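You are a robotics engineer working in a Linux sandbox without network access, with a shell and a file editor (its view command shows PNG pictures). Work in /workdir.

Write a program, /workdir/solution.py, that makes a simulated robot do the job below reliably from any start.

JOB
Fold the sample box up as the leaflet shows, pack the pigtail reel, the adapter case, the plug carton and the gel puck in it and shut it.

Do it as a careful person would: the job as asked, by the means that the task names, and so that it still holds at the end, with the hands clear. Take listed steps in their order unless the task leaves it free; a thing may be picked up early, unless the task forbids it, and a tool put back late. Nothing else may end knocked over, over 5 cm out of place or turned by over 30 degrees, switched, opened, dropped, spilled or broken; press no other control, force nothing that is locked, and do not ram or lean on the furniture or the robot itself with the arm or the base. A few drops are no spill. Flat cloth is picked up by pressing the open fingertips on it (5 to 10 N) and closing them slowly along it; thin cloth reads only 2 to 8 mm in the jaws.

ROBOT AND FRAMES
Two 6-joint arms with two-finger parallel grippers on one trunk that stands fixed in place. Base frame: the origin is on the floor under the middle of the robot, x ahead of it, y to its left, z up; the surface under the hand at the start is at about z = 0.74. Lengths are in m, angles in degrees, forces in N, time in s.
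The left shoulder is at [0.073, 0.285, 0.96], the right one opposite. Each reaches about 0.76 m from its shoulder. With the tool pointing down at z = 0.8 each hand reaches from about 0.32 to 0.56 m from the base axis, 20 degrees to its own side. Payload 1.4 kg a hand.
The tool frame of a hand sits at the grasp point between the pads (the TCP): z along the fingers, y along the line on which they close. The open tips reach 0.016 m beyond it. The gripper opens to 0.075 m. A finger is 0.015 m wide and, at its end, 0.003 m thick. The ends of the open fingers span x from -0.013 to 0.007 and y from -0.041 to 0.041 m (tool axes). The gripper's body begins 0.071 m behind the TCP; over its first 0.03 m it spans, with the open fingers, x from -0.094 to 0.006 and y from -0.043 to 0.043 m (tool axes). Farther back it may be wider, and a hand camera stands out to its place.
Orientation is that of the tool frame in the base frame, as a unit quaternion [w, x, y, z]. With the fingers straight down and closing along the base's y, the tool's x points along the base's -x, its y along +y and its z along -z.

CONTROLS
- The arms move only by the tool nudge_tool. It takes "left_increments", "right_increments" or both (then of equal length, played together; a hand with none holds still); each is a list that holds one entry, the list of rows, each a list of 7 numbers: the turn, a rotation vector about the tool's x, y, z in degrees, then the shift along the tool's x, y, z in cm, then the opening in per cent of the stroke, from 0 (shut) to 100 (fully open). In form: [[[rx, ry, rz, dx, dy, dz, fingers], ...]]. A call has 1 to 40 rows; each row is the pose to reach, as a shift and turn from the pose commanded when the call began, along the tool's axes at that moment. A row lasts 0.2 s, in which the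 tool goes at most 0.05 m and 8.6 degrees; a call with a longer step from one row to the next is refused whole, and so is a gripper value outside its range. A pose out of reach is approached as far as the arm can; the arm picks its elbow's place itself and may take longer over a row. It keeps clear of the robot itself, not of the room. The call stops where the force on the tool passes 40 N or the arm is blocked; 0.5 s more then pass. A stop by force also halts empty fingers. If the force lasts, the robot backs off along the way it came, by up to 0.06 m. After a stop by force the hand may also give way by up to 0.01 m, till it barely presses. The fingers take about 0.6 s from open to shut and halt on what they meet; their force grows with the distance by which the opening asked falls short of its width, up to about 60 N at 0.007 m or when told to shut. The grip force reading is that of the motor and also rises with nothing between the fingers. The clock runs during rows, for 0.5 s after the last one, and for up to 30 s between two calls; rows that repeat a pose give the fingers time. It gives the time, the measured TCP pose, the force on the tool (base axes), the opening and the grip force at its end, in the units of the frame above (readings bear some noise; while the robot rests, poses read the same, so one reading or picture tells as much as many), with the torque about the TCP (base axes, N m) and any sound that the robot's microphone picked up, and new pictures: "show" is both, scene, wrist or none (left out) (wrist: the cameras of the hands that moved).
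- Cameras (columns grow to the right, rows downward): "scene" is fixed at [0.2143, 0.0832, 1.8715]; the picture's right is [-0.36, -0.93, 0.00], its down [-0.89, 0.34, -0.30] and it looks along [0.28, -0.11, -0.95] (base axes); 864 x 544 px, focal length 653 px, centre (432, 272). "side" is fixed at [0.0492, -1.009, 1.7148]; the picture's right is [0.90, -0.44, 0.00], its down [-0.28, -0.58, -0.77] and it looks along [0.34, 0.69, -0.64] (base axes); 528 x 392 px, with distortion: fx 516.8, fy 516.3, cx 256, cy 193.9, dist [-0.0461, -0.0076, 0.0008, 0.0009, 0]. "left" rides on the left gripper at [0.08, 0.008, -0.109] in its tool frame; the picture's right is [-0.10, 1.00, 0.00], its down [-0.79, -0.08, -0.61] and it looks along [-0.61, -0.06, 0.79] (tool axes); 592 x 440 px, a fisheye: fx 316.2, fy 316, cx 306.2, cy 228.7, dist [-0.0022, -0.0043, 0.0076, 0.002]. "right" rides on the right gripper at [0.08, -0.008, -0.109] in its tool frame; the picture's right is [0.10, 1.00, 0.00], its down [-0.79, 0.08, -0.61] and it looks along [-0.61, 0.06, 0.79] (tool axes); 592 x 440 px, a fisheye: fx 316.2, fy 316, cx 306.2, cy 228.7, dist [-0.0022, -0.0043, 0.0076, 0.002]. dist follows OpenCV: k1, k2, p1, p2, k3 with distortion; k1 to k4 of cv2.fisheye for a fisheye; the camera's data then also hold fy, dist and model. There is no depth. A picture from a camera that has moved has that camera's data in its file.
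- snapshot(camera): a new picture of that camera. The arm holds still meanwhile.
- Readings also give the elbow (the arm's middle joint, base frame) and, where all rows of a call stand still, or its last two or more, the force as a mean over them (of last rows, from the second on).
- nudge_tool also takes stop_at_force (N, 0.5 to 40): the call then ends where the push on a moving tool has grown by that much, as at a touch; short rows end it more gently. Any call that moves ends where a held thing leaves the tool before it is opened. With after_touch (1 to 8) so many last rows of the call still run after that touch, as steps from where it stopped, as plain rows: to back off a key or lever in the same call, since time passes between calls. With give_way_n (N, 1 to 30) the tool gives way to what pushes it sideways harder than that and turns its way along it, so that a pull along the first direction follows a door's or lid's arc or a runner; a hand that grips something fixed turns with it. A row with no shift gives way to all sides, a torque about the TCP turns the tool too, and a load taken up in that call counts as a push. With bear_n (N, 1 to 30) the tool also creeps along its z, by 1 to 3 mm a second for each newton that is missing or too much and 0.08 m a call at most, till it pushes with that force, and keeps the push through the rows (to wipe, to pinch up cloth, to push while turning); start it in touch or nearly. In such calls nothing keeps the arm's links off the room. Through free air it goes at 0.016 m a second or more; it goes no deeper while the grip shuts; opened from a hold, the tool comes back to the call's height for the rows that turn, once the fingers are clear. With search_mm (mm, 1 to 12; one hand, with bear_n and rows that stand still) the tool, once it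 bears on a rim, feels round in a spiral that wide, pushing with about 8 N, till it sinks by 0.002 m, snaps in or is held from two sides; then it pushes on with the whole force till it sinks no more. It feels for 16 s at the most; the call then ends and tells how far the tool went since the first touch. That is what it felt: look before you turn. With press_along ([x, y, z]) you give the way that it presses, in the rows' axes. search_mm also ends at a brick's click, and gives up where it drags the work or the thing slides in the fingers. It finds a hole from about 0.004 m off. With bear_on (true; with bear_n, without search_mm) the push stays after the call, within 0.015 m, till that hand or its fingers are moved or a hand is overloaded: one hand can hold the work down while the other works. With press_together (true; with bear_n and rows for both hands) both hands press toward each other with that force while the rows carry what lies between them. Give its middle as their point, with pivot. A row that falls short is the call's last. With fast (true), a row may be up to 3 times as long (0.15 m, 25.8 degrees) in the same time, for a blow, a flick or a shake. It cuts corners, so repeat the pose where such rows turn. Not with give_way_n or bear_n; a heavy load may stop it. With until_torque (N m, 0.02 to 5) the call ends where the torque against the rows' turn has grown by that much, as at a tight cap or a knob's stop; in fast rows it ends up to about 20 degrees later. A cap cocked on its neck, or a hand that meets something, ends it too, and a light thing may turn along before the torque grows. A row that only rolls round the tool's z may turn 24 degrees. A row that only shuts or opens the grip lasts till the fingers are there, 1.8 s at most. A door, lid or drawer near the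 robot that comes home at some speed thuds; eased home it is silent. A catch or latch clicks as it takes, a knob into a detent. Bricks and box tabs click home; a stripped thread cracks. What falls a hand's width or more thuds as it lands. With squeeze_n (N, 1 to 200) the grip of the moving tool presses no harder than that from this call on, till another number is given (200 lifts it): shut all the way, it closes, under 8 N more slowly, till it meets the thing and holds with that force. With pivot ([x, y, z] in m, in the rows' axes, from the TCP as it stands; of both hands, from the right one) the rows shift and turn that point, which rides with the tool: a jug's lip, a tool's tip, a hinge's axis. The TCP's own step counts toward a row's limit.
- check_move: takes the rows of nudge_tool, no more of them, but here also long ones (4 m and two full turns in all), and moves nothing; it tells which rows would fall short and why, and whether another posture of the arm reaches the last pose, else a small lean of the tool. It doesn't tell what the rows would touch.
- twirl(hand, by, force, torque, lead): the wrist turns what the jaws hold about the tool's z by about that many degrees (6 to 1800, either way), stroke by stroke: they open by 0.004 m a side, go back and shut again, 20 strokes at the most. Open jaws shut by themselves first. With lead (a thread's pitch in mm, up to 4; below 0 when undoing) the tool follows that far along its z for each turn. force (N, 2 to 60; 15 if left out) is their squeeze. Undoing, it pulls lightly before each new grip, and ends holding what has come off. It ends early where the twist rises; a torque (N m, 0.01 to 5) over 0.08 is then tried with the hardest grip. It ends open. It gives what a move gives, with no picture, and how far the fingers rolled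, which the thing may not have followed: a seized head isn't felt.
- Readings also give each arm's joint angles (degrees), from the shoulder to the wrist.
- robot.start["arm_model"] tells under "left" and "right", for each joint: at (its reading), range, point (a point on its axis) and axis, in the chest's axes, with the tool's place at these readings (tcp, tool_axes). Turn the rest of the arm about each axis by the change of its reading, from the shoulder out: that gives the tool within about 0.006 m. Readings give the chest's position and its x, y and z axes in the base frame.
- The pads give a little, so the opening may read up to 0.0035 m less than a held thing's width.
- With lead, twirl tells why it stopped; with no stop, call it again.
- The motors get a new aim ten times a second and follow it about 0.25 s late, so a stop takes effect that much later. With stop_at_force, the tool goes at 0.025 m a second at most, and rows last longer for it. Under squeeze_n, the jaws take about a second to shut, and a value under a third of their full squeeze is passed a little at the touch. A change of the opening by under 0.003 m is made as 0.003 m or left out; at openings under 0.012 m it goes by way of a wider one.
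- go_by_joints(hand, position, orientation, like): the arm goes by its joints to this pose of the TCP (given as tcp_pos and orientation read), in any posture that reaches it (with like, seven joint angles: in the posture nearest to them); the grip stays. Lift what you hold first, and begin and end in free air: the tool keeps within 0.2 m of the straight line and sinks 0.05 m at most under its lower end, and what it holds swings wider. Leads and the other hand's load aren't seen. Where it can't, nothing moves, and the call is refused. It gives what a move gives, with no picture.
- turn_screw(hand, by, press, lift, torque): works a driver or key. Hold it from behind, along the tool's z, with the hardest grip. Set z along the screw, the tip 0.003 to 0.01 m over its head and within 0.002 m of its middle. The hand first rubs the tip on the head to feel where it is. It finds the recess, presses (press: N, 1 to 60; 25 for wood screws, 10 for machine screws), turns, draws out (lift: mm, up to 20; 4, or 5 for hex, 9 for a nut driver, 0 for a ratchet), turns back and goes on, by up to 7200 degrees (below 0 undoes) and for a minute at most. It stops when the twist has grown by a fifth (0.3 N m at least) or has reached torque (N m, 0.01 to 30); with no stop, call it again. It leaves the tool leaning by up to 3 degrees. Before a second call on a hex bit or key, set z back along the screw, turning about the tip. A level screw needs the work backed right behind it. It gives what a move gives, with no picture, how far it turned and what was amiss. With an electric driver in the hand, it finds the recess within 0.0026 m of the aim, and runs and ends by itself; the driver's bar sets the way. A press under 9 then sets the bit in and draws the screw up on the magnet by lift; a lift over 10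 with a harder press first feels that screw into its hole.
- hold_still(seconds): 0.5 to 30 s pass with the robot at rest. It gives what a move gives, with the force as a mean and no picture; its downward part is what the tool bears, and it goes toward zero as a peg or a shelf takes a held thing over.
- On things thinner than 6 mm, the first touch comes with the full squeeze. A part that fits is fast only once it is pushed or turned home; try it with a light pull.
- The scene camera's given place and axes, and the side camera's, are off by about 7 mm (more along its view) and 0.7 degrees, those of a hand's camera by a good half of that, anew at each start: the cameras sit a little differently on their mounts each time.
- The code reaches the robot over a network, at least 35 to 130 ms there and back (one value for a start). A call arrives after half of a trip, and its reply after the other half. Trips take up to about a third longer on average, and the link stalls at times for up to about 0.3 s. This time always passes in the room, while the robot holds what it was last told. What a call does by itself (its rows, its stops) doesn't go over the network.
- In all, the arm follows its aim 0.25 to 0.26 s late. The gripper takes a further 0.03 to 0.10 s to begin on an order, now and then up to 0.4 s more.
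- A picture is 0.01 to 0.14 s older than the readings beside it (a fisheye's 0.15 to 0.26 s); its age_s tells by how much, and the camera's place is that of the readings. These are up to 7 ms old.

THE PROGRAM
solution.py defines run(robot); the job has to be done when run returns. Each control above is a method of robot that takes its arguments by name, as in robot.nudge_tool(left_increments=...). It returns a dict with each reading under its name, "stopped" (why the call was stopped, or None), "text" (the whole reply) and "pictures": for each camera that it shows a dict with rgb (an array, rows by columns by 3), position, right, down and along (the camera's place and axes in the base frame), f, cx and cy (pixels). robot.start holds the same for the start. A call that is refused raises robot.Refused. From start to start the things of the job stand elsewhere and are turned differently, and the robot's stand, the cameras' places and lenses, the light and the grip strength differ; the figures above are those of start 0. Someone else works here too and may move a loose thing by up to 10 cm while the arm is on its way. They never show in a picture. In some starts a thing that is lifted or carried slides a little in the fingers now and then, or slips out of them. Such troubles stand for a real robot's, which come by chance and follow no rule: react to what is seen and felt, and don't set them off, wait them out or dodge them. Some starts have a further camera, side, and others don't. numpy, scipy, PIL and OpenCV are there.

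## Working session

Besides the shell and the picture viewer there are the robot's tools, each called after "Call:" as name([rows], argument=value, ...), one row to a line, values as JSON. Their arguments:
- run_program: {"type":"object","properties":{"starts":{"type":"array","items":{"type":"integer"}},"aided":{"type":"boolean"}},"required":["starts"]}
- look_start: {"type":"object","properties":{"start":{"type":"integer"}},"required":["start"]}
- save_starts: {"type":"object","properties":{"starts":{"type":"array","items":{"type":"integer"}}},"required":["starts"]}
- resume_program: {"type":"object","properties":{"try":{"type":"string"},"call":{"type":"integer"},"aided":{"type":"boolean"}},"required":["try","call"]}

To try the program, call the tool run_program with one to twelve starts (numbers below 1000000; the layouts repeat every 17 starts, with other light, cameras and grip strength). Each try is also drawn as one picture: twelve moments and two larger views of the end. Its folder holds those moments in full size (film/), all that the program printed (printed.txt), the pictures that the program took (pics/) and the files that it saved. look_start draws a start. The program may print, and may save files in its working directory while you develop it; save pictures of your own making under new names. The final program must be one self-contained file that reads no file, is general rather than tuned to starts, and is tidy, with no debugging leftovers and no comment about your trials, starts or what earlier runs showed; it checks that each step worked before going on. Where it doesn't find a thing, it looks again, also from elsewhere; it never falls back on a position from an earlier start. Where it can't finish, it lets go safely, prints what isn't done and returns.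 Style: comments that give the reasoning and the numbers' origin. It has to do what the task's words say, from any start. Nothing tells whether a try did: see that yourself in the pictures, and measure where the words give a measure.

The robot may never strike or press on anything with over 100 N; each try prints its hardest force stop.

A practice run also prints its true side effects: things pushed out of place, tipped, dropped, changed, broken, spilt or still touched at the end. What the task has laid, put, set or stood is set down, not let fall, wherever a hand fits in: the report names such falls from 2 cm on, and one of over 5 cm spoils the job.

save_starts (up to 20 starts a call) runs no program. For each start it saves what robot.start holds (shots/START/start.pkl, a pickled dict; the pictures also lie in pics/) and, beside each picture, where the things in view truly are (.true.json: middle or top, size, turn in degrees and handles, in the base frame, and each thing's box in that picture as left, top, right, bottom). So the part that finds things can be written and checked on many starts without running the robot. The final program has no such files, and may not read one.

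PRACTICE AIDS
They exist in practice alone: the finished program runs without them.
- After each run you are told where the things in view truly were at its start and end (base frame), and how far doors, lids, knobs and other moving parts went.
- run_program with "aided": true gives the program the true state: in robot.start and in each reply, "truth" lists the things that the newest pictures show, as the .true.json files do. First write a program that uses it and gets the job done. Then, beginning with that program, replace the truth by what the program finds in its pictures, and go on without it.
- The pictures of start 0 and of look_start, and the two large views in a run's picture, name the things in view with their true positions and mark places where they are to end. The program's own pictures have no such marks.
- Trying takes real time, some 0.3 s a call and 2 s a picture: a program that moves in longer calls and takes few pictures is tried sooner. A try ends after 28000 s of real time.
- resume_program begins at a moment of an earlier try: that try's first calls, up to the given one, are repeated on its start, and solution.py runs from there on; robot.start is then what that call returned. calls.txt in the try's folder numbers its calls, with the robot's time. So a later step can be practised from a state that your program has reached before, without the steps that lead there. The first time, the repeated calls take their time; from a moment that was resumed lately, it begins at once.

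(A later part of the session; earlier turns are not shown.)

View /workdir/pics/m0.png

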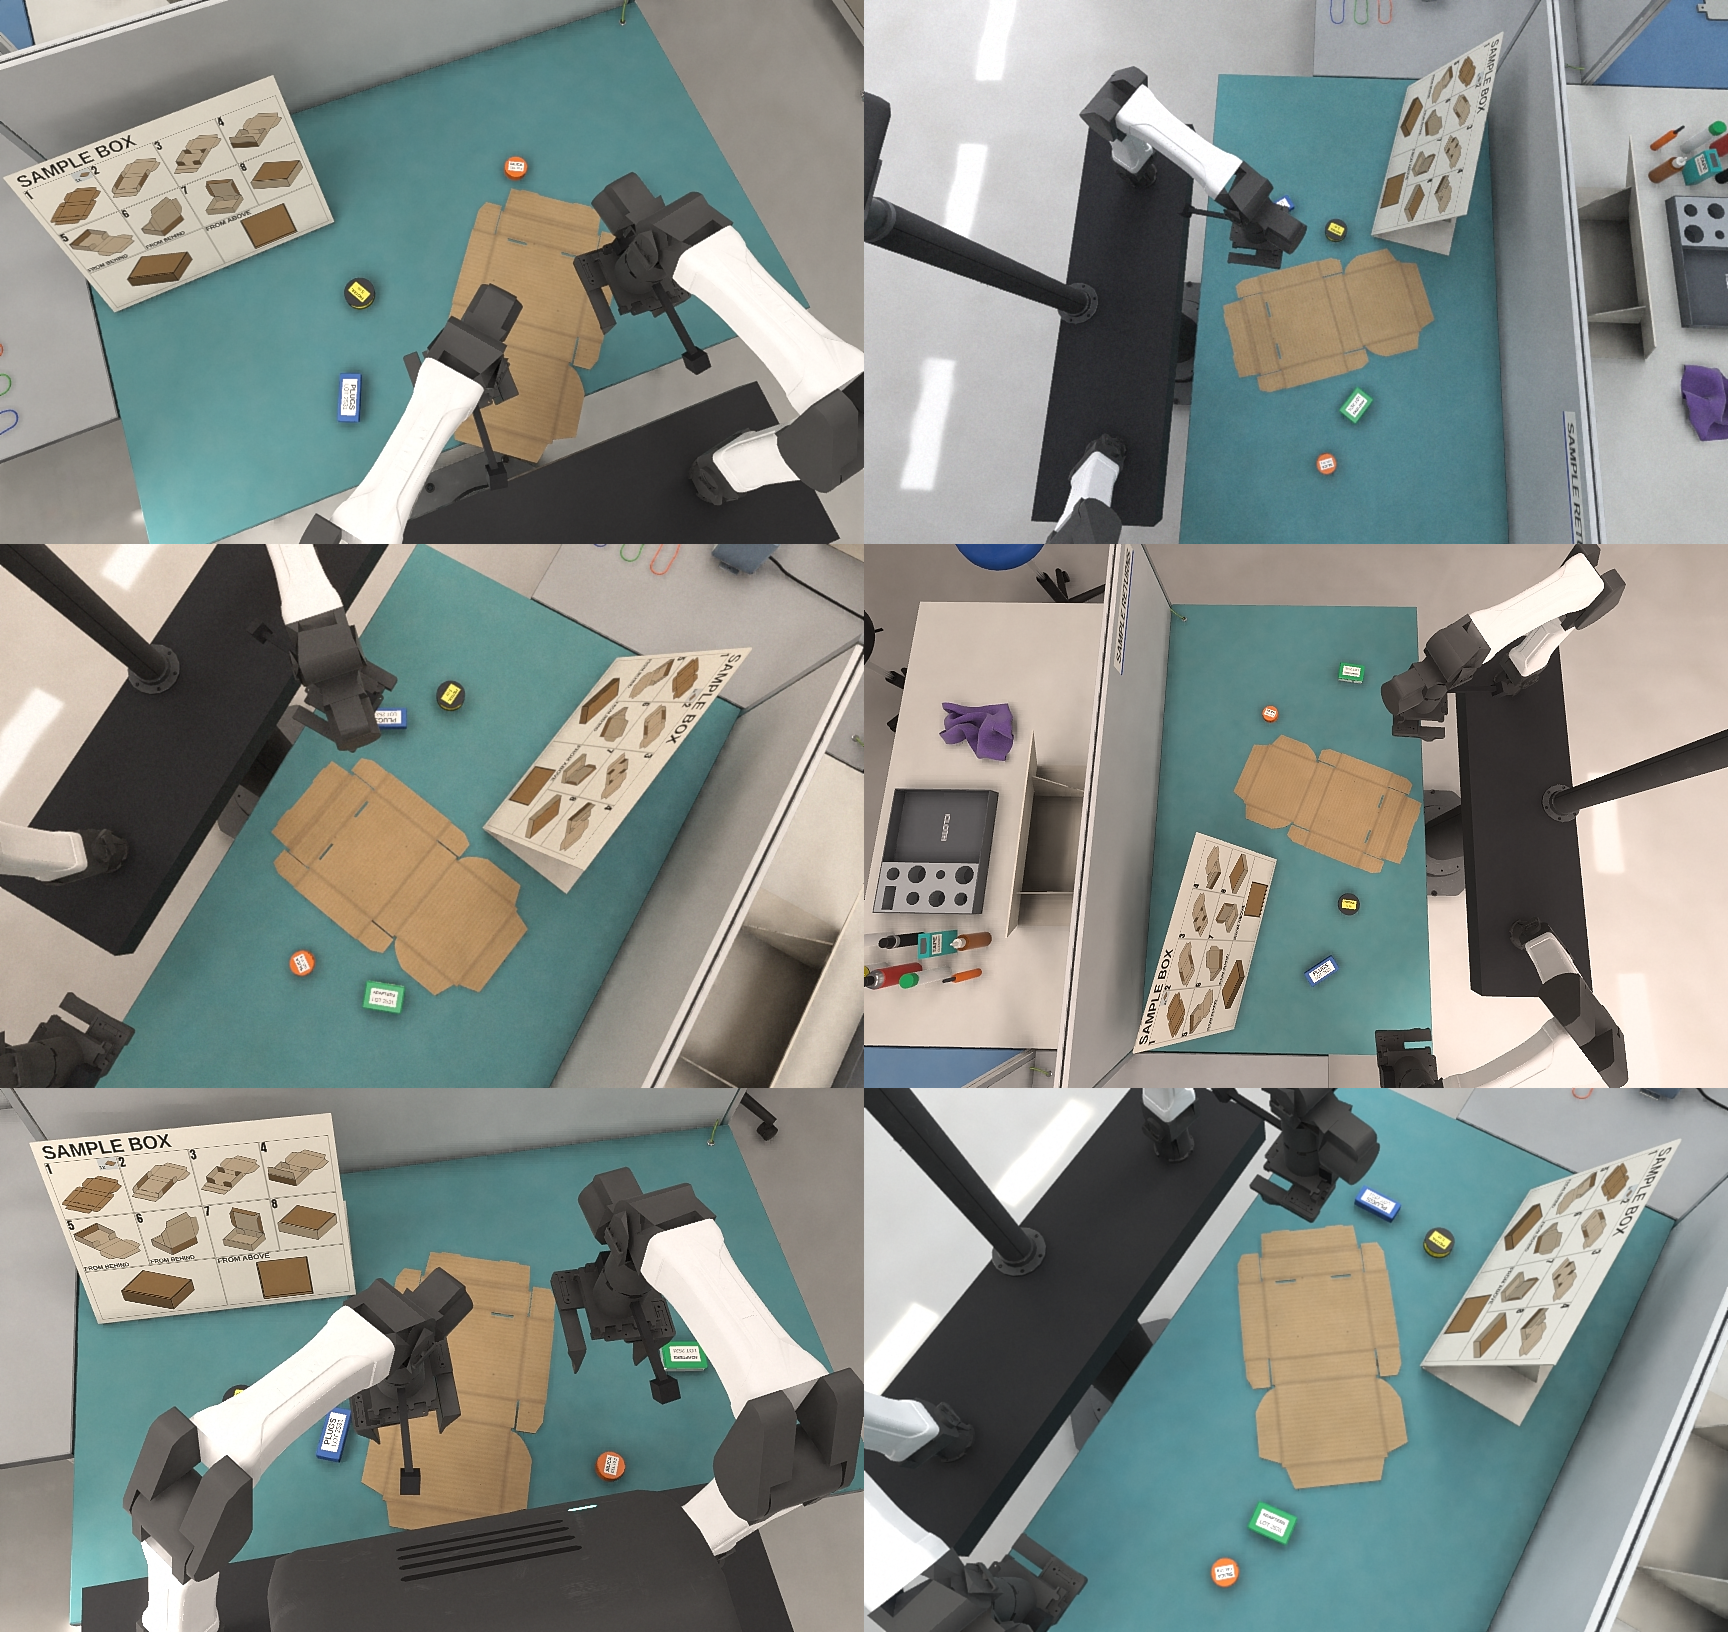

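View /workdir/pics/m1.png

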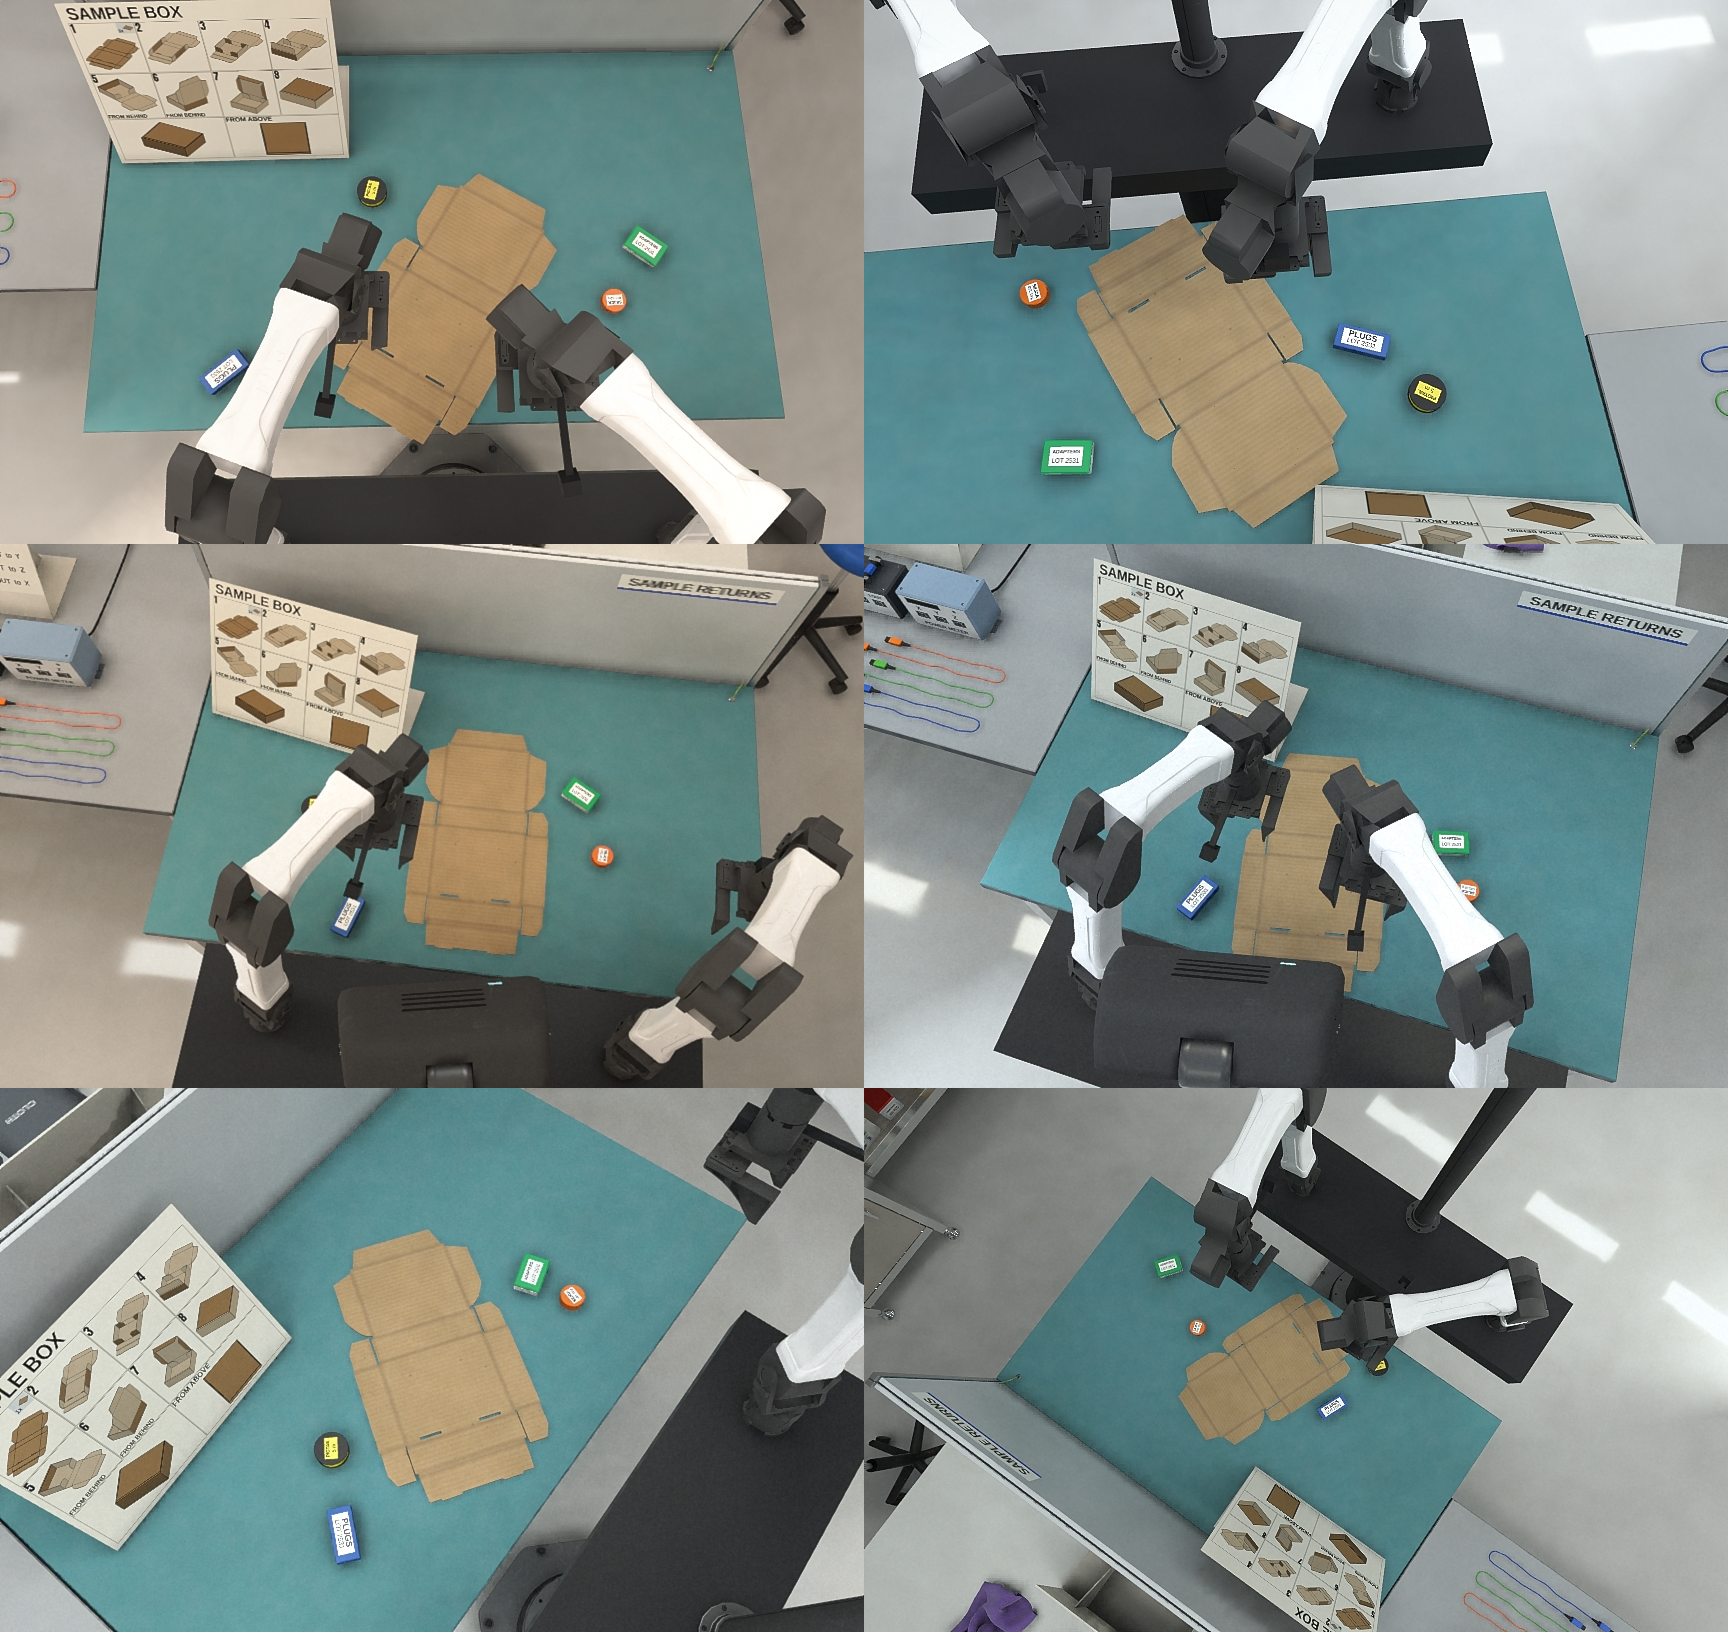

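View /workdir/pics/m2.png

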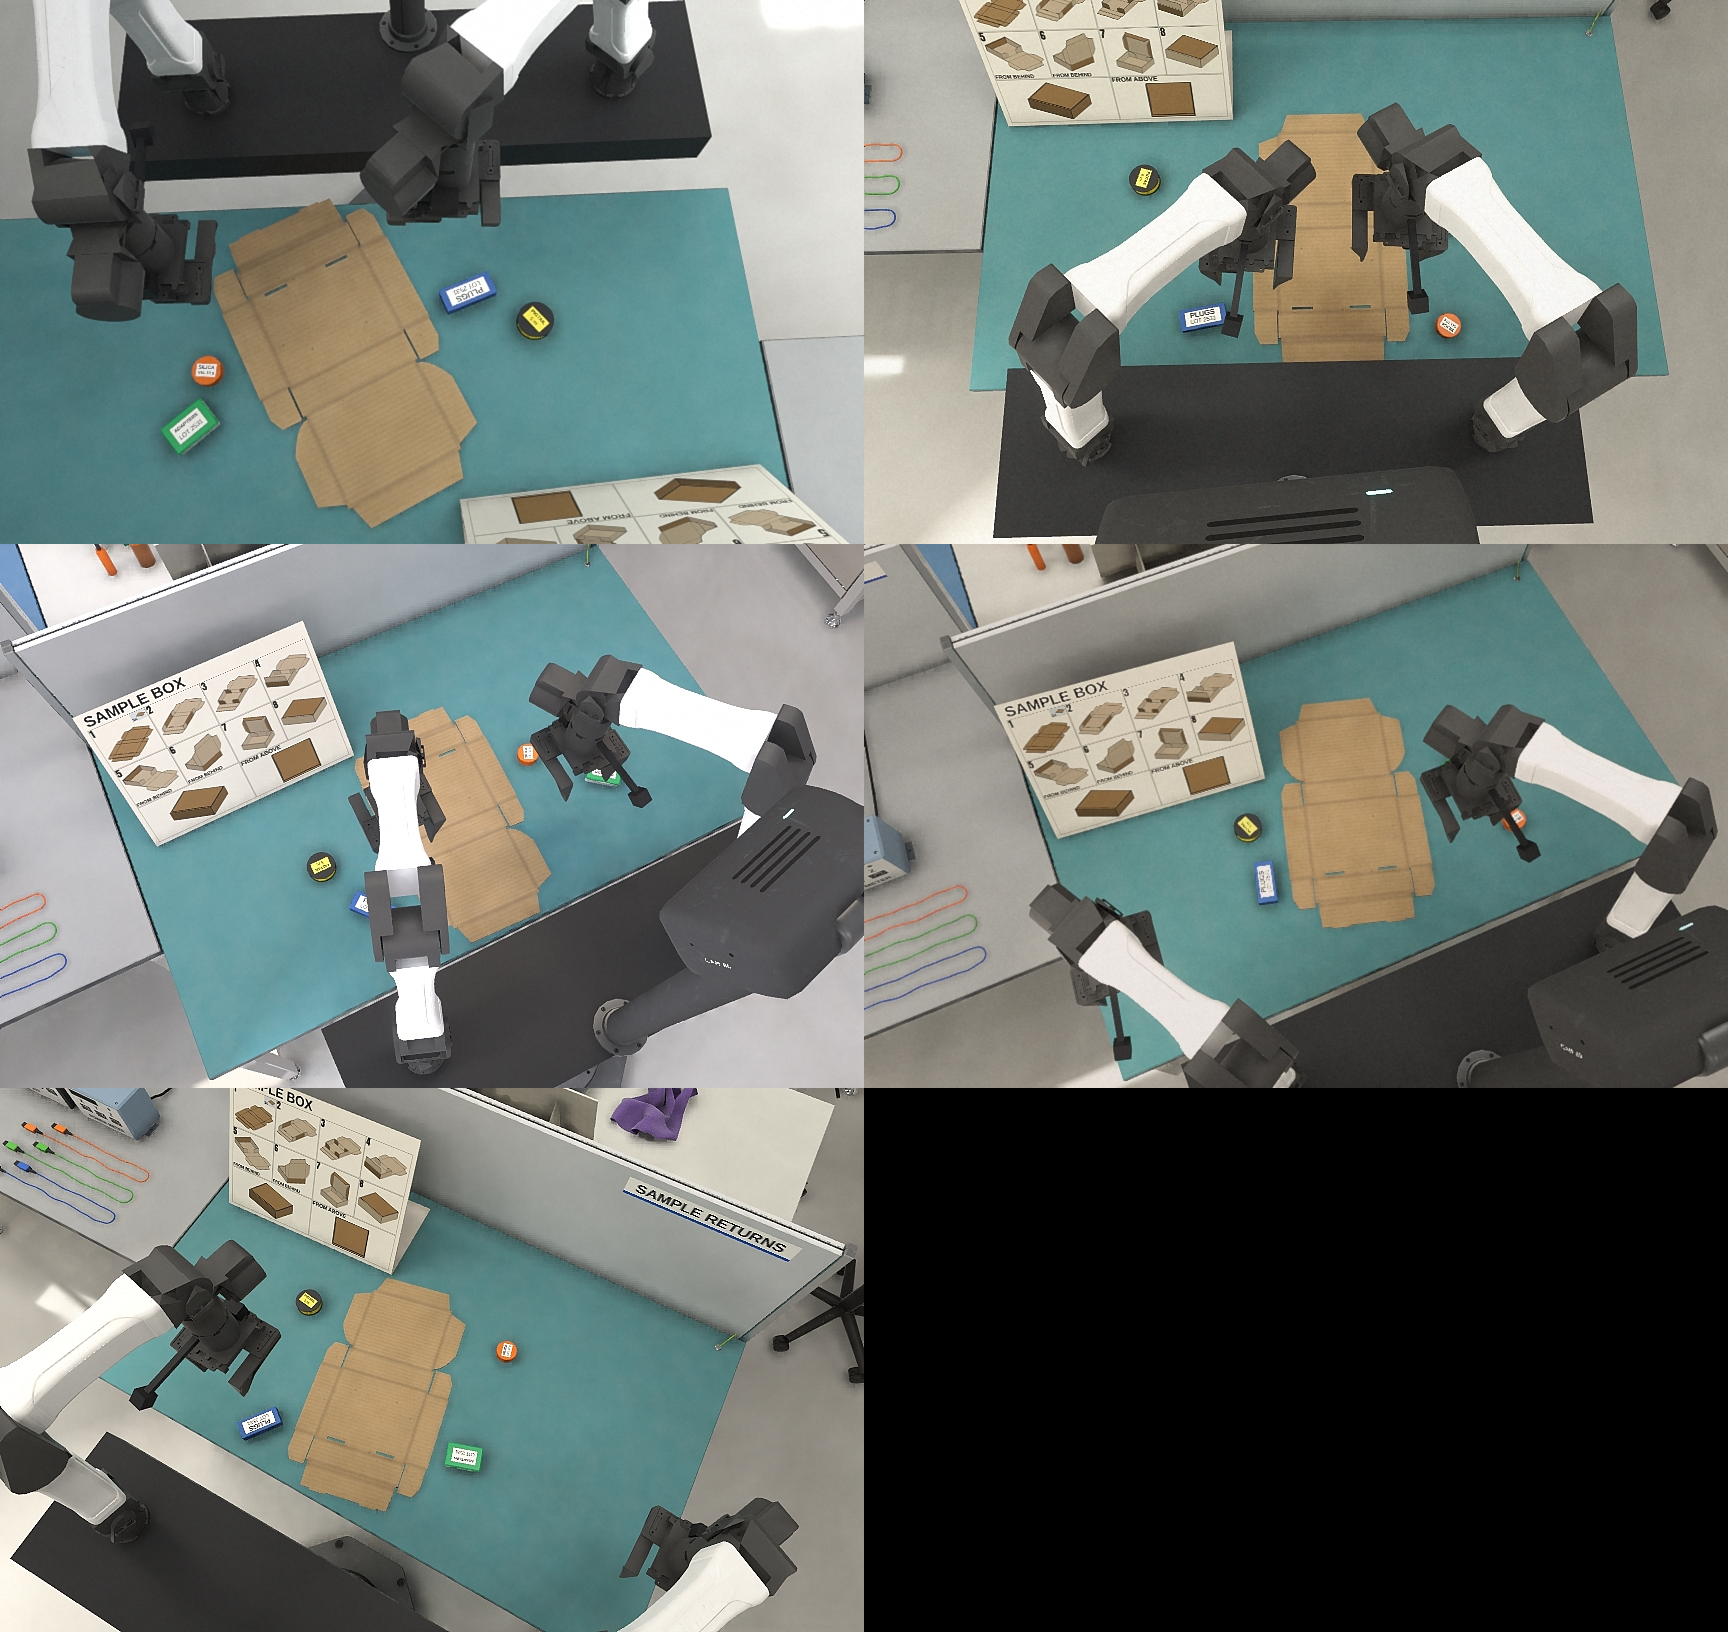

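```bash
cd /workdir && python3 -c "
from PIL import Image
i=Image.open('shots/4/pics/000_scene.png').crop((20,20,370,245)).resize((1400,900),Image.LANCZOS); i.save('pics/leaf.png')
"
```

```text
(no output)
```

View /workdir/pics/leaf.png

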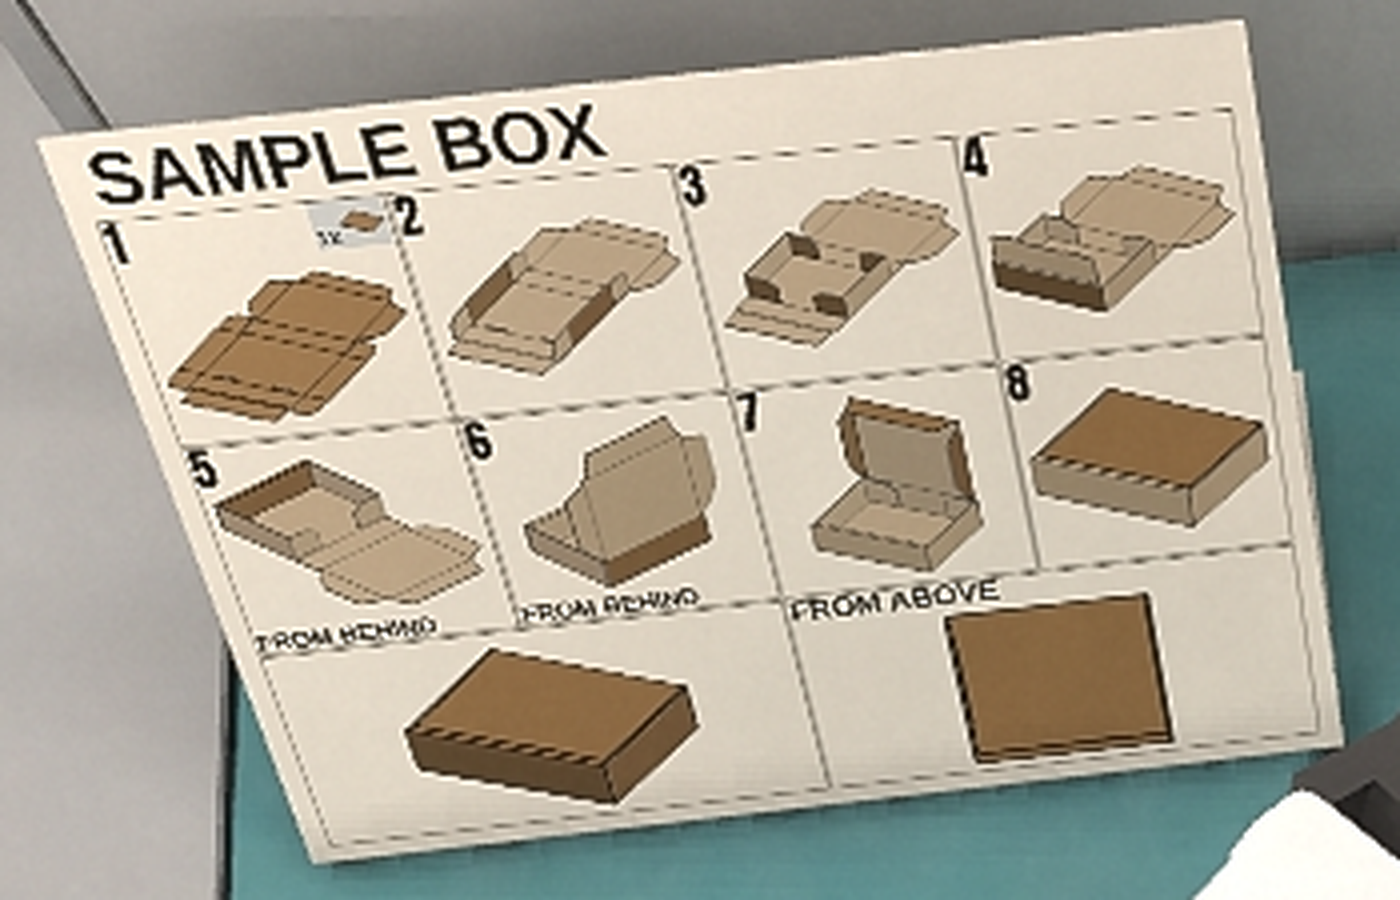

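```bash
cd /workdir && python3 -c "
import importlib.metadata as m
print(sorted((d.metadata['Name'],d.version) for d in m.distributions()))"; which gcc g++ cc clang
cat > geo.py <<'E'
import json,glob,numpy as np,collections
acc=collections.defaultdict(list)
for s in range(17):
    th={}
    for f in sorted(glob.glob(f'shots/{s}/pics/*.true.json')):
        for t in json.load(open(f))['things']: th[t['name']]=t
    b=th['sample box']; 
    # yaw from pivots
    a=np.radians(b['yaw'])
    c=np.array(th['sample box inside']['top'])
    if 'sample box lid' in th:
        d=np.array(th['sample box lid']['centre'])-c
        if 'sample box lid flap' in th: d=np.array(th['sample box lid flap']['centre'])-c
        a=np.arctan2(d[1],d[0])-np.pi/2
    R=np.array([[np.cos(a),np.sin(a),0],[-np.sin(a),np.cos(a),0],[0,0,1]])
    for n,t in th.items():
        if n.startswith('sample box'):
            for k in('centre','pivot'):
                if k in t: acc[n,k].append(R@(np.array(t[k])-c))
            if 'handles' in t: acc[n,'handle'].append(R@(np.array(t['handles'][0])-c))
            if 'axis' in t: acc[n,'axis'].append(R@np.array(t['axis'])/1000)
for k in sorted(acc):
    v=np.array(acc[k])*1000; print(k,np.round(v.mean(0),1),np.round(v.std(0),1),len(v))
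E
python3 geo.py; python3 -c "
import pickle,numpy as np
np.set_printoptions(precision=3,suppress=True)
for s in range(17):
    d=pickle.load(open(f'shots/{s}/start.pkl','rb'))
    p=d['pictures']
    print(s,'chest',d['chest position'],'L',d['left_tcp_pos'],'R',d['right_tcp_pos'],'scene',p['scene']['position'],p['scene']['f'],'side',p['side']['position'] if 'side' in p else None, p['left']['rgb'].shape,p['left']['f'])
"
```

```text
[('PyOpenGL', '3.1.10'), ('absl-py', '2.2.2'), ('etils', '1.12.0'), ('fsspec', '2024.12.0'), ('glfw', '2.10.0'), ('importlib_resources', '6.4.4'), ('mujoco', '3.10.0'), ('numpy', '2.3.5'), ('opencv-python-headless', '4.12.0.88'), ('pillow', '12.3.0'), ('scipy', '1.16.1'), ('typing_extensions', '4.15.0'), ('zipp', '3.21.0')]
('sample box', 'centre') [-0.1 -1.8 -2. ] [0.4 0.4 0. ] 17
('sample box back wall', 'axis') [ 1. -0.  0.] [0. 0. 0.] 16
('sample box back wall', 'centre') [ 0.2 97.4 -2. ] [0.4 0.4 0. ] 16
('sample box back wall', 'pivot') [ 0.1 74.8 -2. ] [0.3 0.4 0. ] 16
('sample box front wall', 'axis') [-1.  0.  0.] [0. 0. 0.] 14
('sample box front wall', 'centre') [-1.000e-01 -1.012e+02 -2.000e+00] [0.7 0.3 0. ] 14
('sample box front wall', 'pivot') [ -0.  -78.3  -2. ] [0.6 0.4 0. ] 14
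('sample box inner wall', 'axis') [-1.  0.  0.] [0. 0. 0.] 13
('sample box inner wall', 'centre') [  -0.3 -152.3   -2. ] [0.9 0.4 0. ] 13
('sample box inner wall', 'handle') [  -0.2 -166.5   -2. ] [1.  0.4 0. ] 13
('sample box inner wall', 'pivot') [  -0.4 -130.2   -2. ] [0.8 0.4 0. ] 13
('sample box left back ear', 'axis') [ 1. -0.  0.] [0. 0. 0.] 14
('sample box left back ear', 'centre') [-113.8   97.    -2. ] [0.5 0.5 0. ] 14
('sample box left back ear', 'handle') [-104.8  116.2   -2. ] [0.4 0.6 0. ] 14
('sample box left back ear', 'pivot') [-114.8   71.5   -2. ] [0.4 0.6 0. ] 14
('sample box left front ear', 'axis') [-1.  0.  0.] [0. 0. 0.] 16
('sample box left front ear', 'centre') [-114.2 -103.2   -2. ] [0.8 0.7 0. ] 16
('sample box left front ear', 'handle') [-105.  -125.7   -2. ] [0.8 0.5 0. ] 16
('sample box left front ear', 'pivot') [-114.9  -74.9   -2. ] [0.6 0.5 0. ] 16
('sample box left lid wing', 'axis') [0. 1. 0.] [0. 0. 0.] 8
('sample box left lid wing', 'centre') [-104.   194.7   -2. ] [0.4 0.5 0. ] 8
('sample box left lid wing', 'handle') [-115.9  204.7   -2. ] [0.7 0.7 0. ] 8
('sample box left lid wing', 'pivot') [-86.9 191.6  -2. ] [0.7 0.6 0. ] 8
('sample box left side', 'axis') [0. 1. 0.] [0. 0. 0.] 16
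('sample box left side', 'centre') [-114.1   -1.7   -2. ] [0.3 0.6 0. ] 16
('sample box left side', 'pivot') [-91.5  -1.7  -2. ] [0.5 0.5 0. ] 16
('sample box lid', 'axis') [1. 0. 0.] [0. 0. 0.] 3
('sample box lid', 'centre') [ -0. 191.  -2.] [0.2 0.1 0. ] 3
('sample box lid', 'pivot') [-1.000e-01  1.195e+02 -2.000e+00] [0.4 0.5 0. ] 3
('sample box lid flap', 'axis') [1. 0. 0.] [0. 0. 0.] 3
('sample box lid flap', 'centre') [  0.  280.8  -2. ] [0.  0.3 0. ] 3
('sample box lid flap', 'handle') [-2.000e-01  2.917e+02 -2.000e+00] [0.4 0.4 0. ] 3
('sample box lid flap', 'pivot') [-1.000e-01  2.627e+02 -2.000e+00] [0.2 0.4 0. ] 3
('sample box right back ear', 'axis') [ 1. -0.  0.] [0. 0. 0.] 11
('sample box right back ear', 'centre') [114.1  96.6  -2. ] [0.3 0.6 0. ] 11
('sample box right back ear', 'handle') [110.  115.6  -2. ] [0.2 0.5 0. ] 11
('sample box right back ear', 'pivot') [114.9  71.3  -2. ] [0.2 0.3 0. ] 11
('sample box right front ear', 'axis') [-1.  0.  0.] [0. 0. 0.] 14
('sample box right front ear', 'centre') [ 113.8 -103.9   -2. ] [0.7 0.5 0. ] 14
('sample box right front ear', 'handle') [ 109.4 -125.9   -2. ] [0.8 0.6 0. ] 14
('sample box right front ear', 'pivot') [114.5 -75.1  -2. ] [0.6 0.6 0. ] 14
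('sample box right lid wing', 'axis') [ 0. -1.  0.] [0. 0. 0.] 5
('sample box right lid wing', 'centre') [104.1 194.4  -2. ] [0.3 0.3 0. ] 5
('sample box right lid wing', 'handle') [115.9 204.5  -2. ] [0.5 0.2 0. ] 5
('sample box right lid wing', 'pivot') [ 87.1 191.6  -2. ] [0.2 0.4 0. ] 5
('sample box right side', 'axis') [-0. -1.  0.] [0. 0. 0.] 15
('sample box right side', 'centre') [114.2  -2.   -2. ] [0.4 0.5 0. ] 15
('sample box right side', 'pivot') [91.5 -1.8 -2. ] [0.5 0.5 0. ] 15
('sample box wall top', 'axis') [-1.  0.  0.] [0. 0. 0.] 13
('sample box wall top', 'centre') [-1.000e-01 -1.269e+02 -2.000e+00] [0.8 0.5 0. ] 13
('sample box wall top', 'pivot') [  -0.2 -123.5   -2. ] [0.7 0.3 0. ] 13
0 chest [0.0, 0.0002, 0.9601] L [0.2726, 0.0101, 0.9531] R [0.3052, -0.2491, 0.9775] scene [0.214 0.083 1.871] 653.2 side [ 0.049 -1.009  1.715] (440, 592, 3) 316.2
1 chest [-0.0, -0.0, 0.96] L [0.308, 0.1273, 0.9505] R [0.3241, -0.5286, 0.9514] scene [ 0.438 -0.168  1.94 ] 514.5 side [-0.188  1.04   2.228] (440, 592, 3) 316.2
2 chest [0.0001, -0.0001, 0.9598] L [0.2657, 0.0719, 0.9731] R [0.2341, -0.4905, 1.0074] scene [ 0.554 -0.126  1.865] 621.8 side [-0.055  1.171  1.998] (440, 592, 3) 316.2
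3 chest [-0.0001, -0.0, 0.9601] L [0.3258, 0.521, 0.9533] R [0.2988, -0.1476, 1.0009] scene [0.567 0.216 1.847] 426.0 side [0.19  0.751 1.977] (440, 592, 3) 316.2
4 chest [0.0, -0.0, 0.9599] L [0.2723, 0.012, 0.9532] R [0.3027, -0.2538, 0.9998] scene [-0.033  0.035  1.834] 747.3 side [ 0.811 -0.508  1.639] (440, 592, 3) 316.2
5 chest [0.0001, -0.0, 0.9599] L [0.3069, 0.2521, 1.0083] R [0.3004, -0.393, 0.9493] scene [ 0.612 -0.208  1.833] 656.1 side [0.286 0.82  1.55 ] (440, 592, 3) 316.2
6 chest [-0.0001, -0.0001, 0.96] L [0.3511, 0.1811, 0.9508] R [0.2567, -0.0844, 1.0056] scene [0.226 0.06  1.898] 664.1 side [1.222 0.085 2.021] (440, 592, 3) 316.2
7 chest [0.0, -0.0001, 0.9599] L [0.3199, 0.0899, 0.9523] R [0.2939, -0.1562, 1.0159] scene [0.737 0.074 1.798] 725.2 side [0.173 1.107 1.705] (440, 592, 3) 316.2
8 chest [-0.0, -0.0001, 0.9601] L [0.3032, 0.1435, 1.0081] R [0.2602, -0.4655, 0.9698] scene [-0.078  0.011  2.16 ] 747.3 side [0.385 0.861 1.458] (440, 592, 3) 316.2
9 chest [0.0, 0.0, 0.96] L [0.3585, 0.1674, 0.9506] R [0.2685, -0.0551, 1.0065] scene [-0.083 -0.077  2.091] 747.3 side [0.125 0.722 1.603] (440, 592, 3) 316.2
10 chest [-0.0001, 0.0001, 0.96] L [0.2901, 0.4209, 0.9477] R [0.229, -0.4991, 1.0156] scene [0.235 0.26  1.803] 696.1 side [ 0.137 -0.841  1.906] (440, 592, 3) 316.2
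11 chest [0.0002, -0.0001, 0.96] L [0.2713, 0.0325, 0.9523] R [0.3014, -0.2538, 1.0176] scene [ 0.508 -0.004  1.896] 421.1 side [0.343 0.579 1.639] (440, 592, 3) 316.2
12 chest [0.0, 0.0001, 0.9599] L [0.2708, 0.0355, 0.9897] R [0.3355, -0.293, 0.9512] scene [0.671 0.012 1.779] 718.6 side [0.201 0.556 1.611] (440, 592, 3) 316.2
13 chest [0.0001, 0.0001, 0.96] L [0.2665, 0.0519, 0.9526] R [0.299, -0.1483, 0.9718] scene [ 0.062 -0.005  1.835] 637.3 side [ 1.019 -0.189  1.501] (440, 592, 3) 316.2
14 chest [-0.0, -0.0001, 0.96] L [0.351, 0.1792, 0.9521] R [0.3089, -0.1206, 0.9836] scene [-0.042  0.327  2.098] 747.3 side [0.273 0.846 1.48 ] (440, 592, 3) 316.2
15 chest [-0.0002, -0.0, 0.9601] L [0.2732, 0.4463, 0.9914] R [0.3036, -0.136, 0.9945] scene [0.023 0.283 2.11 ] 747.3 side [ 0.672 -0.531  1.581] (440, 592, 3) 316.2
16 chest [-0.0001, -0.0, 0.96] L [0.3209, 0.2328, 1.021] R [0.3539, -0.4803, 0.9535] scene [ 0.201 -0.199  1.875] 589.5 side [0.292 0.871 1.476] (440, 592, 3) 316.2which: no gcc in (/usr/local/sbin:/usr/local/bin:/usr/sbin:/usr/bin:/sbin:/bin)
which: no g++ in (/usr/local/sbin:/usr/local/bin:/usr/sbin:/usr/bin:/sbin:/bin)
which: no cc in (/usr/local/sbin:/usr/local/bin:/usr/sbin:/usr/bin:/sbin:/bin)
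which: no clang in (/usr/local/sbin:/usr/local/bin:/usr/sbin:/usr/bin:/sbin:/bin)
```

```bash
cd /workdir && mkdir -p dev && cat > dev/lib0.py <<'E'
import numpy as np, cv2, pickle, time, os
from scipy.spatial.transform import Rotation as Rot
np.set_printoptions(precision=4, suppress=True, linewidth=200)
HANDS=("left","right")
def q2R(q): return Rot.from_quat([q[1],q[2],q[3],q[0]]).as_matrix()
def R2q(R):
    x,y,z,w=Rot.from_matrix(R).as_quat(); return [float(w),float(x),float(y),float(z)]
def rotv(v): return Rot.from_rotvec(np.radians(np.asarray(v,float))).as_matrix()
def logR(R): return np.degrees(Rot.from_matrix(R).as_rotvec())
def Rx(a): return rotv([a,0,0])
def Ry(a): return rotv([0,a,0])
def Rz(a): return rotv([0,0,a])
def pose(R=None,p=(0,0,0)):
    T=np.eye(4)
    if R is not None: T[:3,:3]=R
    T[:3,3]=p; return T
def inv(T): return pose(T[:3,:3].T,-T[:3,:3].T@T[:3,3])
DOWN=np.diag([-1.,1,-1])
class Bot:
    def __init__(s,robot):
        s.r=robot; s.last=robot.start; s.n=0
        s.cmd={h:s.read(h) for h in HANDS}
        s.grip={h:min(100.,robot.start[h+"_finger_gap"]/0.075*100) for h in HANDS}
        s.log=[]
    def read(s,h): return pose(q2R(s.last[h+"_orientation"]),s.last[h+"_tcp_pos"])
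    def took(s,rep):
        s.n+=1
        s.last={**s.last,**rep}; s.log.append(rep); return rep
    def path(s,T0,g0,ways,v=0.03,w=7.):
        out=[]
        for T1,g1 in ways:
            d=T1[:3,3]-T0[:3,3]; r=logR(T0[:3,:3].T@T1[:3,:3])
            n=int(max(1,np.ceil(np.linalg.norm(d)/v-1e-6),np.ceil(np.linalg.norm(r)/w-1e-6)))
            for i in range(1,n+1): out.append((pose(T0[:3,:3]@rotv(r*i/n),T0[:3,3]+d*i/n),g1))
            T0=T1
        return out
    def move(s,left=None,right=None,v=0.03,w=7.,show="none",**kw):
        P={}
        for h,ways in (("left",left),("right",right)):
            if ways is None: continue
            if not isinstance(ways,list): ways=[ways]
            ww=[];g=s.grip[h]
            for x in ways:
                if isinstance(x,tuple): T,g=x
                else: T=x
                ww.append((T,g))
            P[h]=s.path(s.cmd[h],s.grip[h],ww,v,w)
        n=max(len(p) for p in P.values())
        for h in P: P[h]+= [P[h][-1]]*(n-len(P[h]))
        for k in range(0,n,40):
            a={}
            for h in P:
                rows=[]
                for T,g in P[h][k:k+40]:
                    D=inv(s.cmd[h])@T
                    rows.append([float(x) for x in [*logR(D[:3,:3]),*(D[:3,3]*100),g]])
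                a[h+"_increments"]=[rows]
            rep=s.took(s.r.nudge_tool(show=show if k+40>=n else "none",**a,**kw))
            for h in P: s.cmd[h],s.grip[h]=P[h][k:k+40][-1]
            if rep["stopped"]:
                print("STOP",s.n,rep["stopped"]); break
        return rep
    def err(s,h):
        T=s.read(h);C=s.cmd[h]
        return f"{h} p={T[:3,3]} dp={np.round((T[:3,3]-C[:3,3])*1000,1)} dr={np.round(logR(T[:3,:3]@C[:3,:3].T),1)} F={s.last[h+'_contact_force']} q={s.last[h+'_joint angles']} gap={s.last[h+'_finger_gap']}"
    def save(s,name="log.pkl"): pickle.dump([s.r.start]+s.log,open(name,"wb"))
def tool(z,x,p):
    z=np.array(z,float);z/=np.linalg.norm(z);x=np.array(x,float);x-=z*(x@z);x/=np.linalg.norm(x)
    return pose(np.c_[x,np.cross(z,x),z],p)
E
cat > dev/e1.py <<'E'
def run(robot):
    b=Bot(robot); t=time.time()
    print(os.getcwd(), os.listdir('.'))
    b.move(left=pose(DOWN,[0.33,0.25,0.93]),right=pose(DOWN,[0.36,-0.05,0.90]),show="both")
    print(b.last["text"]); print(b.err("left")); print(b.err("right"), time.time()-t)
    b.move(right=pose(DOWN,[0.30,-0.03,0.80]),show="wrist"); print(b.err("right"), time.time()-t)
    b.move(right=pose(DOWN,[0.50,-0.03,0.80]),show="wrist"); print(b.err("right"), time.time()-t)
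    b.move(right=pose(DOWN,[0.40,-0.03,0.95])); print(b.err("right"), time.time()-t)
    # left looks at the right gripper
    b.move(left=pose(Rz(-90)@Ry(-30)@DOWN,[0.40,0.13,0.95]),show="wrist"); print(b.err("left"), time.time()-t)
    b.move(right=(pose(DOWN,[0.40,-0.03,0.95]),0)); b.took(robot.snapshot(camera="left"));b.took(robot.snapshot(camera="right"))
    b.move(right=pose(Rz(90)@DOWN,[0.40,-0.03,0.95])); print(b.err("right"), time.time()-t);b.took(robot.snapshot(camera="left"))
    b.move(right=(pose(Rz(90)@DOWN,[0.40,-0.03,0.95]),100)); print(b.err("right"), time.time()-t);b.took(robot.snapshot(camera="left"))
    b.move(right=(pose(Rz(-60)@DOWN,[0.40,-0.06,0.95]),100)); print(b.err("right"), time.time()-t);b.took(robot.snapshot(camera="left"))
    b.took(robot.snapshot(camera="side"))
    # leaflet
    b.move(left=pose(Ry(-30)@DOWN,[0.50,0.33,0.93]),show="wrist"); print(b.err("left"), time.time()-t)
    print(b.last["text"]); print(b.last.keys())
    b.save()
E
cat dev/lib0.py dev/e1.py > solution.py
```

```text
(no output)
```

Call:
run_program(starts=[8], aided=true)

```text
start 8: the program ran to its end; ended at 26 s after 16 calls; force stops 0; side effects: none; picture: runs/002_start8/film.png
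truly, at the start (base frame, m): sample box middle [0.405, -0.031, 0.741], turned -89.0 degrees; pigtail reel middle [0.48, 0.312, 0.75], turned 4.0 degrees; sample box inside top [0.406, -0.031, 0.743], turned -89.0 degrees; adapter case middle [0.579, -0.227, 0.75], turned -121.0 degrees; plug carton middle [0.269, 0.209, 0.749], turned -17.0 degrees; gel puck middle [0.45, -0.275, 0.749], turned 174.0 degrees; sample box left front ear middle [0.302, 0.082, 0.741], turned to -0.0 degrees (shut 90.0, open 0.0); sample box left side middle [0.403, 0.083, 0.741], turned to 0.0 degrees (shut 90.0, open 0.0); sample box front wall middle [0.305, -0.032, 0.741], turned to -0.0 degrees (shut 90.0, open 0.0); sample box wall top middle [0.279, -0.032, 0.741], turned to -0.0 degrees (shut 90.0, open 0.0); sample box inner wall middle [0.254, -0.032, 0.741], turned to 0.0 degrees (shut 90.0, open 0.0); sample box left back ear middle [0.502, 0.084, 0.741], turned to 0.0 degrees (shut 90.0, open 0.0); sample box back wall middle [0.504, -0.03, 0.741], turned to -0.0 degrees (shut 90.0, open 0.0); sample box right front ear middle [0.304, -0.146, 0.741], turned to -0.0 degrees (shut 90.0, open 0.0); sample box left lid wing middle [0.6, 0.076, 0.741], turned to 0.0 degrees (shut 90.0, open 0.0); sample box right side middle [0.406, -0.145, 0.741], turned to 0.0 degrees (shut 90.0, open 0.0)
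truly, at the end (base frame, m): sample box middle [0.405, -0.031, 0.741], turned -89.0 degrees; pigtail reel middle [0.48, 0.312, 0.75], turned 4.0 degrees; sample box inside top [0.406, -0.031, 0.743], turned -89.0 degrees; adapter case middle [0.579, -0.227, 0.75], turned -121.0 degrees; plug carton middle [0.269, 0.209, 0.749], turned -17.0 degrees; gel puck middle [0.45, -0.275, 0.749], turned 174.0 degrees; sample box front wall middle [0.305, -0.032, 0.741], turned to -0.0 degrees (shut 90.0, open 0.0); sample box right side middle [0.406, -0.145, 0.741], turned to 0.0 degrees (shut 90.0, open 0.0); sample box wall top middle [0.279, -0.032, 0.741], turned to -0.0 degrees (shut 90.0, open 0.0); sample box right front ear middle [0.304, -0.146, 0.741], turned to -0.0 degrees (shut 90.0, open 0.0); sample box inner wall middle [0.254, -0.032, 0.741], turned to 0.0 degrees (shut 90.0, open 0.0); sample box back wall middle [0.504, -0.03, 0.741], turned to -0.0 degrees (shut 90.0, open 0.0); sample box left side middle [0.403, 0.083, 0.741], turned to 0.0 degrees (shut 90.0, open 0.0); sample box right back ear middle [0.504, -0.143, 0.741], turned to 0.0 degrees (shut 90.0, open 0.0); sample box left front ear middle [0.302, 0.082, 0.741], turned to -0.0 degrees (shut 90.0, open 0.0); leaflet middle [0.732, 0.349, 0.873], turned -101.0 degrees
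truly, parts that move: sample box left front ear turns from 90 (shut) to 0 (open) degrees: -0 at the start, -0 to -0 on the way, -0 at the end; sample box left side turns from 90 (shut) to 0 (open) degrees: 0 at the start, 0 to 0 on the way, 0 at the end; sample box front wall turns from 90 (shut) to 0 (open) degrees: -0 at the start, -0 to -0 on the way, -0 at the end; sample box wall top turns from 90 (shut) to 0 (open) degrees: -0 at the start, -0 to -0 on the way, -0 at the end; sample box inner wall turns from 90 (shut) to 0 (open) degrees: 0 at the start, 0 to 0 on the way, 0 at the end; sample box left back ear turns from 90 (shut) to 0 (open) degrees: 0 at the start, 0 to 0 on the way, 0 at the end; sample box back wall turns from 90 (shut) to 0 (open) degrees: -0 at the start, -0 to -0 on the way, -0 at the end; sample box right front ear turns from 90 (shut) to 0 (open) degrees: -0 at the start, -0 to -0 on the way, -0 at the end
5] q=[30.8, 77.6, 0.0, 19.0, 80.5, 89.7, 31.5] gap=0.075 7.168210744857788
right p=[ 0.3782 -0.0229  0.9436] dp=[-21.8   7.1  -6.4] dr=[ 0.8 -0.6  0.5] F=[2.2, 2.5, 2.0] q=[37.3, 43.6, 0.0, 52.5, 82.9, 89.7, 36.8] gap=0.075 8.28217363357544
left p=[0.4    0.1359 0.9509] dp=[0.  5.9 0.9] dr=[ 1.3 -0.4  2. ] F=[-2.4, 1.0, -0.7] q=[20.0, 15.9, 0.0, 93.3, 58.8, 63.6, -65.3] gap=0.075 11.12341022491455
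right p=[ 0.37   -0.0322  0.9424] dp=[-30.   -2.2  -7.6] dr=[-1.2  1.5 -3.2] F=[2.7, 2.3, 0.3] q=[44.8, 42.5, 0.0, 55.1, 84.3, 89.7, -42.1] gap=0.0 15.00167727470398
right p=[ 0.3722 -0.0311  0.9425] dp=[-27.8  -1.1  -7.5] dr=[-0.9  1.4 -1. ] F=[1.3, 1.5, -0.5] q=[44.9, 42.4, 0.0, 55.2, 83.9, 89.7, -44.1] gap=0.075 16.60297656059265
right p=[ 0.3657 -0.0576  0.9456] dp=[-34.3   2.4  -4.4] dr=[-0.6  1.5  3. ] F=[1.4, 1.5, 0.3] q=[31.8, 27.7, 0.0, 77.9, 76.0, 89.7, 88.8] gap=0.075 19.891191959381104
left p=[0.4917 0.3235 0.9291] dp=[-8.3 -6.5 -0.9] dr=[-0.2  0.7 -2.8] F=[-2.3, -1.0, -0.6] q=[-3.9, 19.1, 0.0, 96.0, 35.9, 86.5, -5.7] gap=0.075 23.779069185256958
time: 26.2
left_tcp_pos: [0.4917, 0.3235, 0.9291]
left_orientation: [0.253, 0.023, 0.967, -0.008]
left_contact_force: [-2.3, -1.0, -0.6]
left_wrist_torque: [-0.04, 0.05, -0.01]
left_finger_gap: 0.075
left_finger_force: 0.1
left_joint angles: [-3.9, 19.1, 0.0, 96.0, 35.9, 86.5, -5.7]
left_elbow: [0.1662, 0.307, 1.209]
right_tcp_pos: [0.3686, -0.0567, 0.9454]
right_orientation: [-0.008, 0.493, 0.87, -0.008]
right_contact_force: [1.7, 1.3, 1.1]
right_wrist_torque: [-0.03, 0.03, 0.05]
right_finger_gap: 0.075
right_finger_force: 0.2
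right_joint angles: [31.7, 27.7, 0.0, 78.0, 75.5, 89.7, 90.9]
right_elbow: [0.181, -0.225, 1.1941]
left joints allow a turn about the tool's z of: [110.0, -120.0]
chest position: [-0.0, -0.0001, 0.9601]
chest axes: [[1.0, 0.0, 0.0], [0.0, 1.0, 0.0], [0.0, 0.0, 1.0]]
dict_keys(['stopped', 'text', 'time', 'left_tcp_pos', 'left_orientation', 'left_contact_force', 'left_wrist_torque', 'left_finger_gap', 'left_finger_force', 'left_joint angles', 'left_elbow', 'right_tcp_pos', 'right_orientation', 'right_contact_force', 'right_wrist_torque', 'right_finger_gap', 'right_finger_force', 'right_joint angles', 'right_elbow', 'chest position', 'chest axes', 'truth', 'pictures', 'arm_model', "left joints allow a turn about the tool's z of", "right joints allow a turn about the tool's z of", 'right hand out of reach, approached as far as the arm can', 'left_mean force', 'right_mean force', 'taken'])
```

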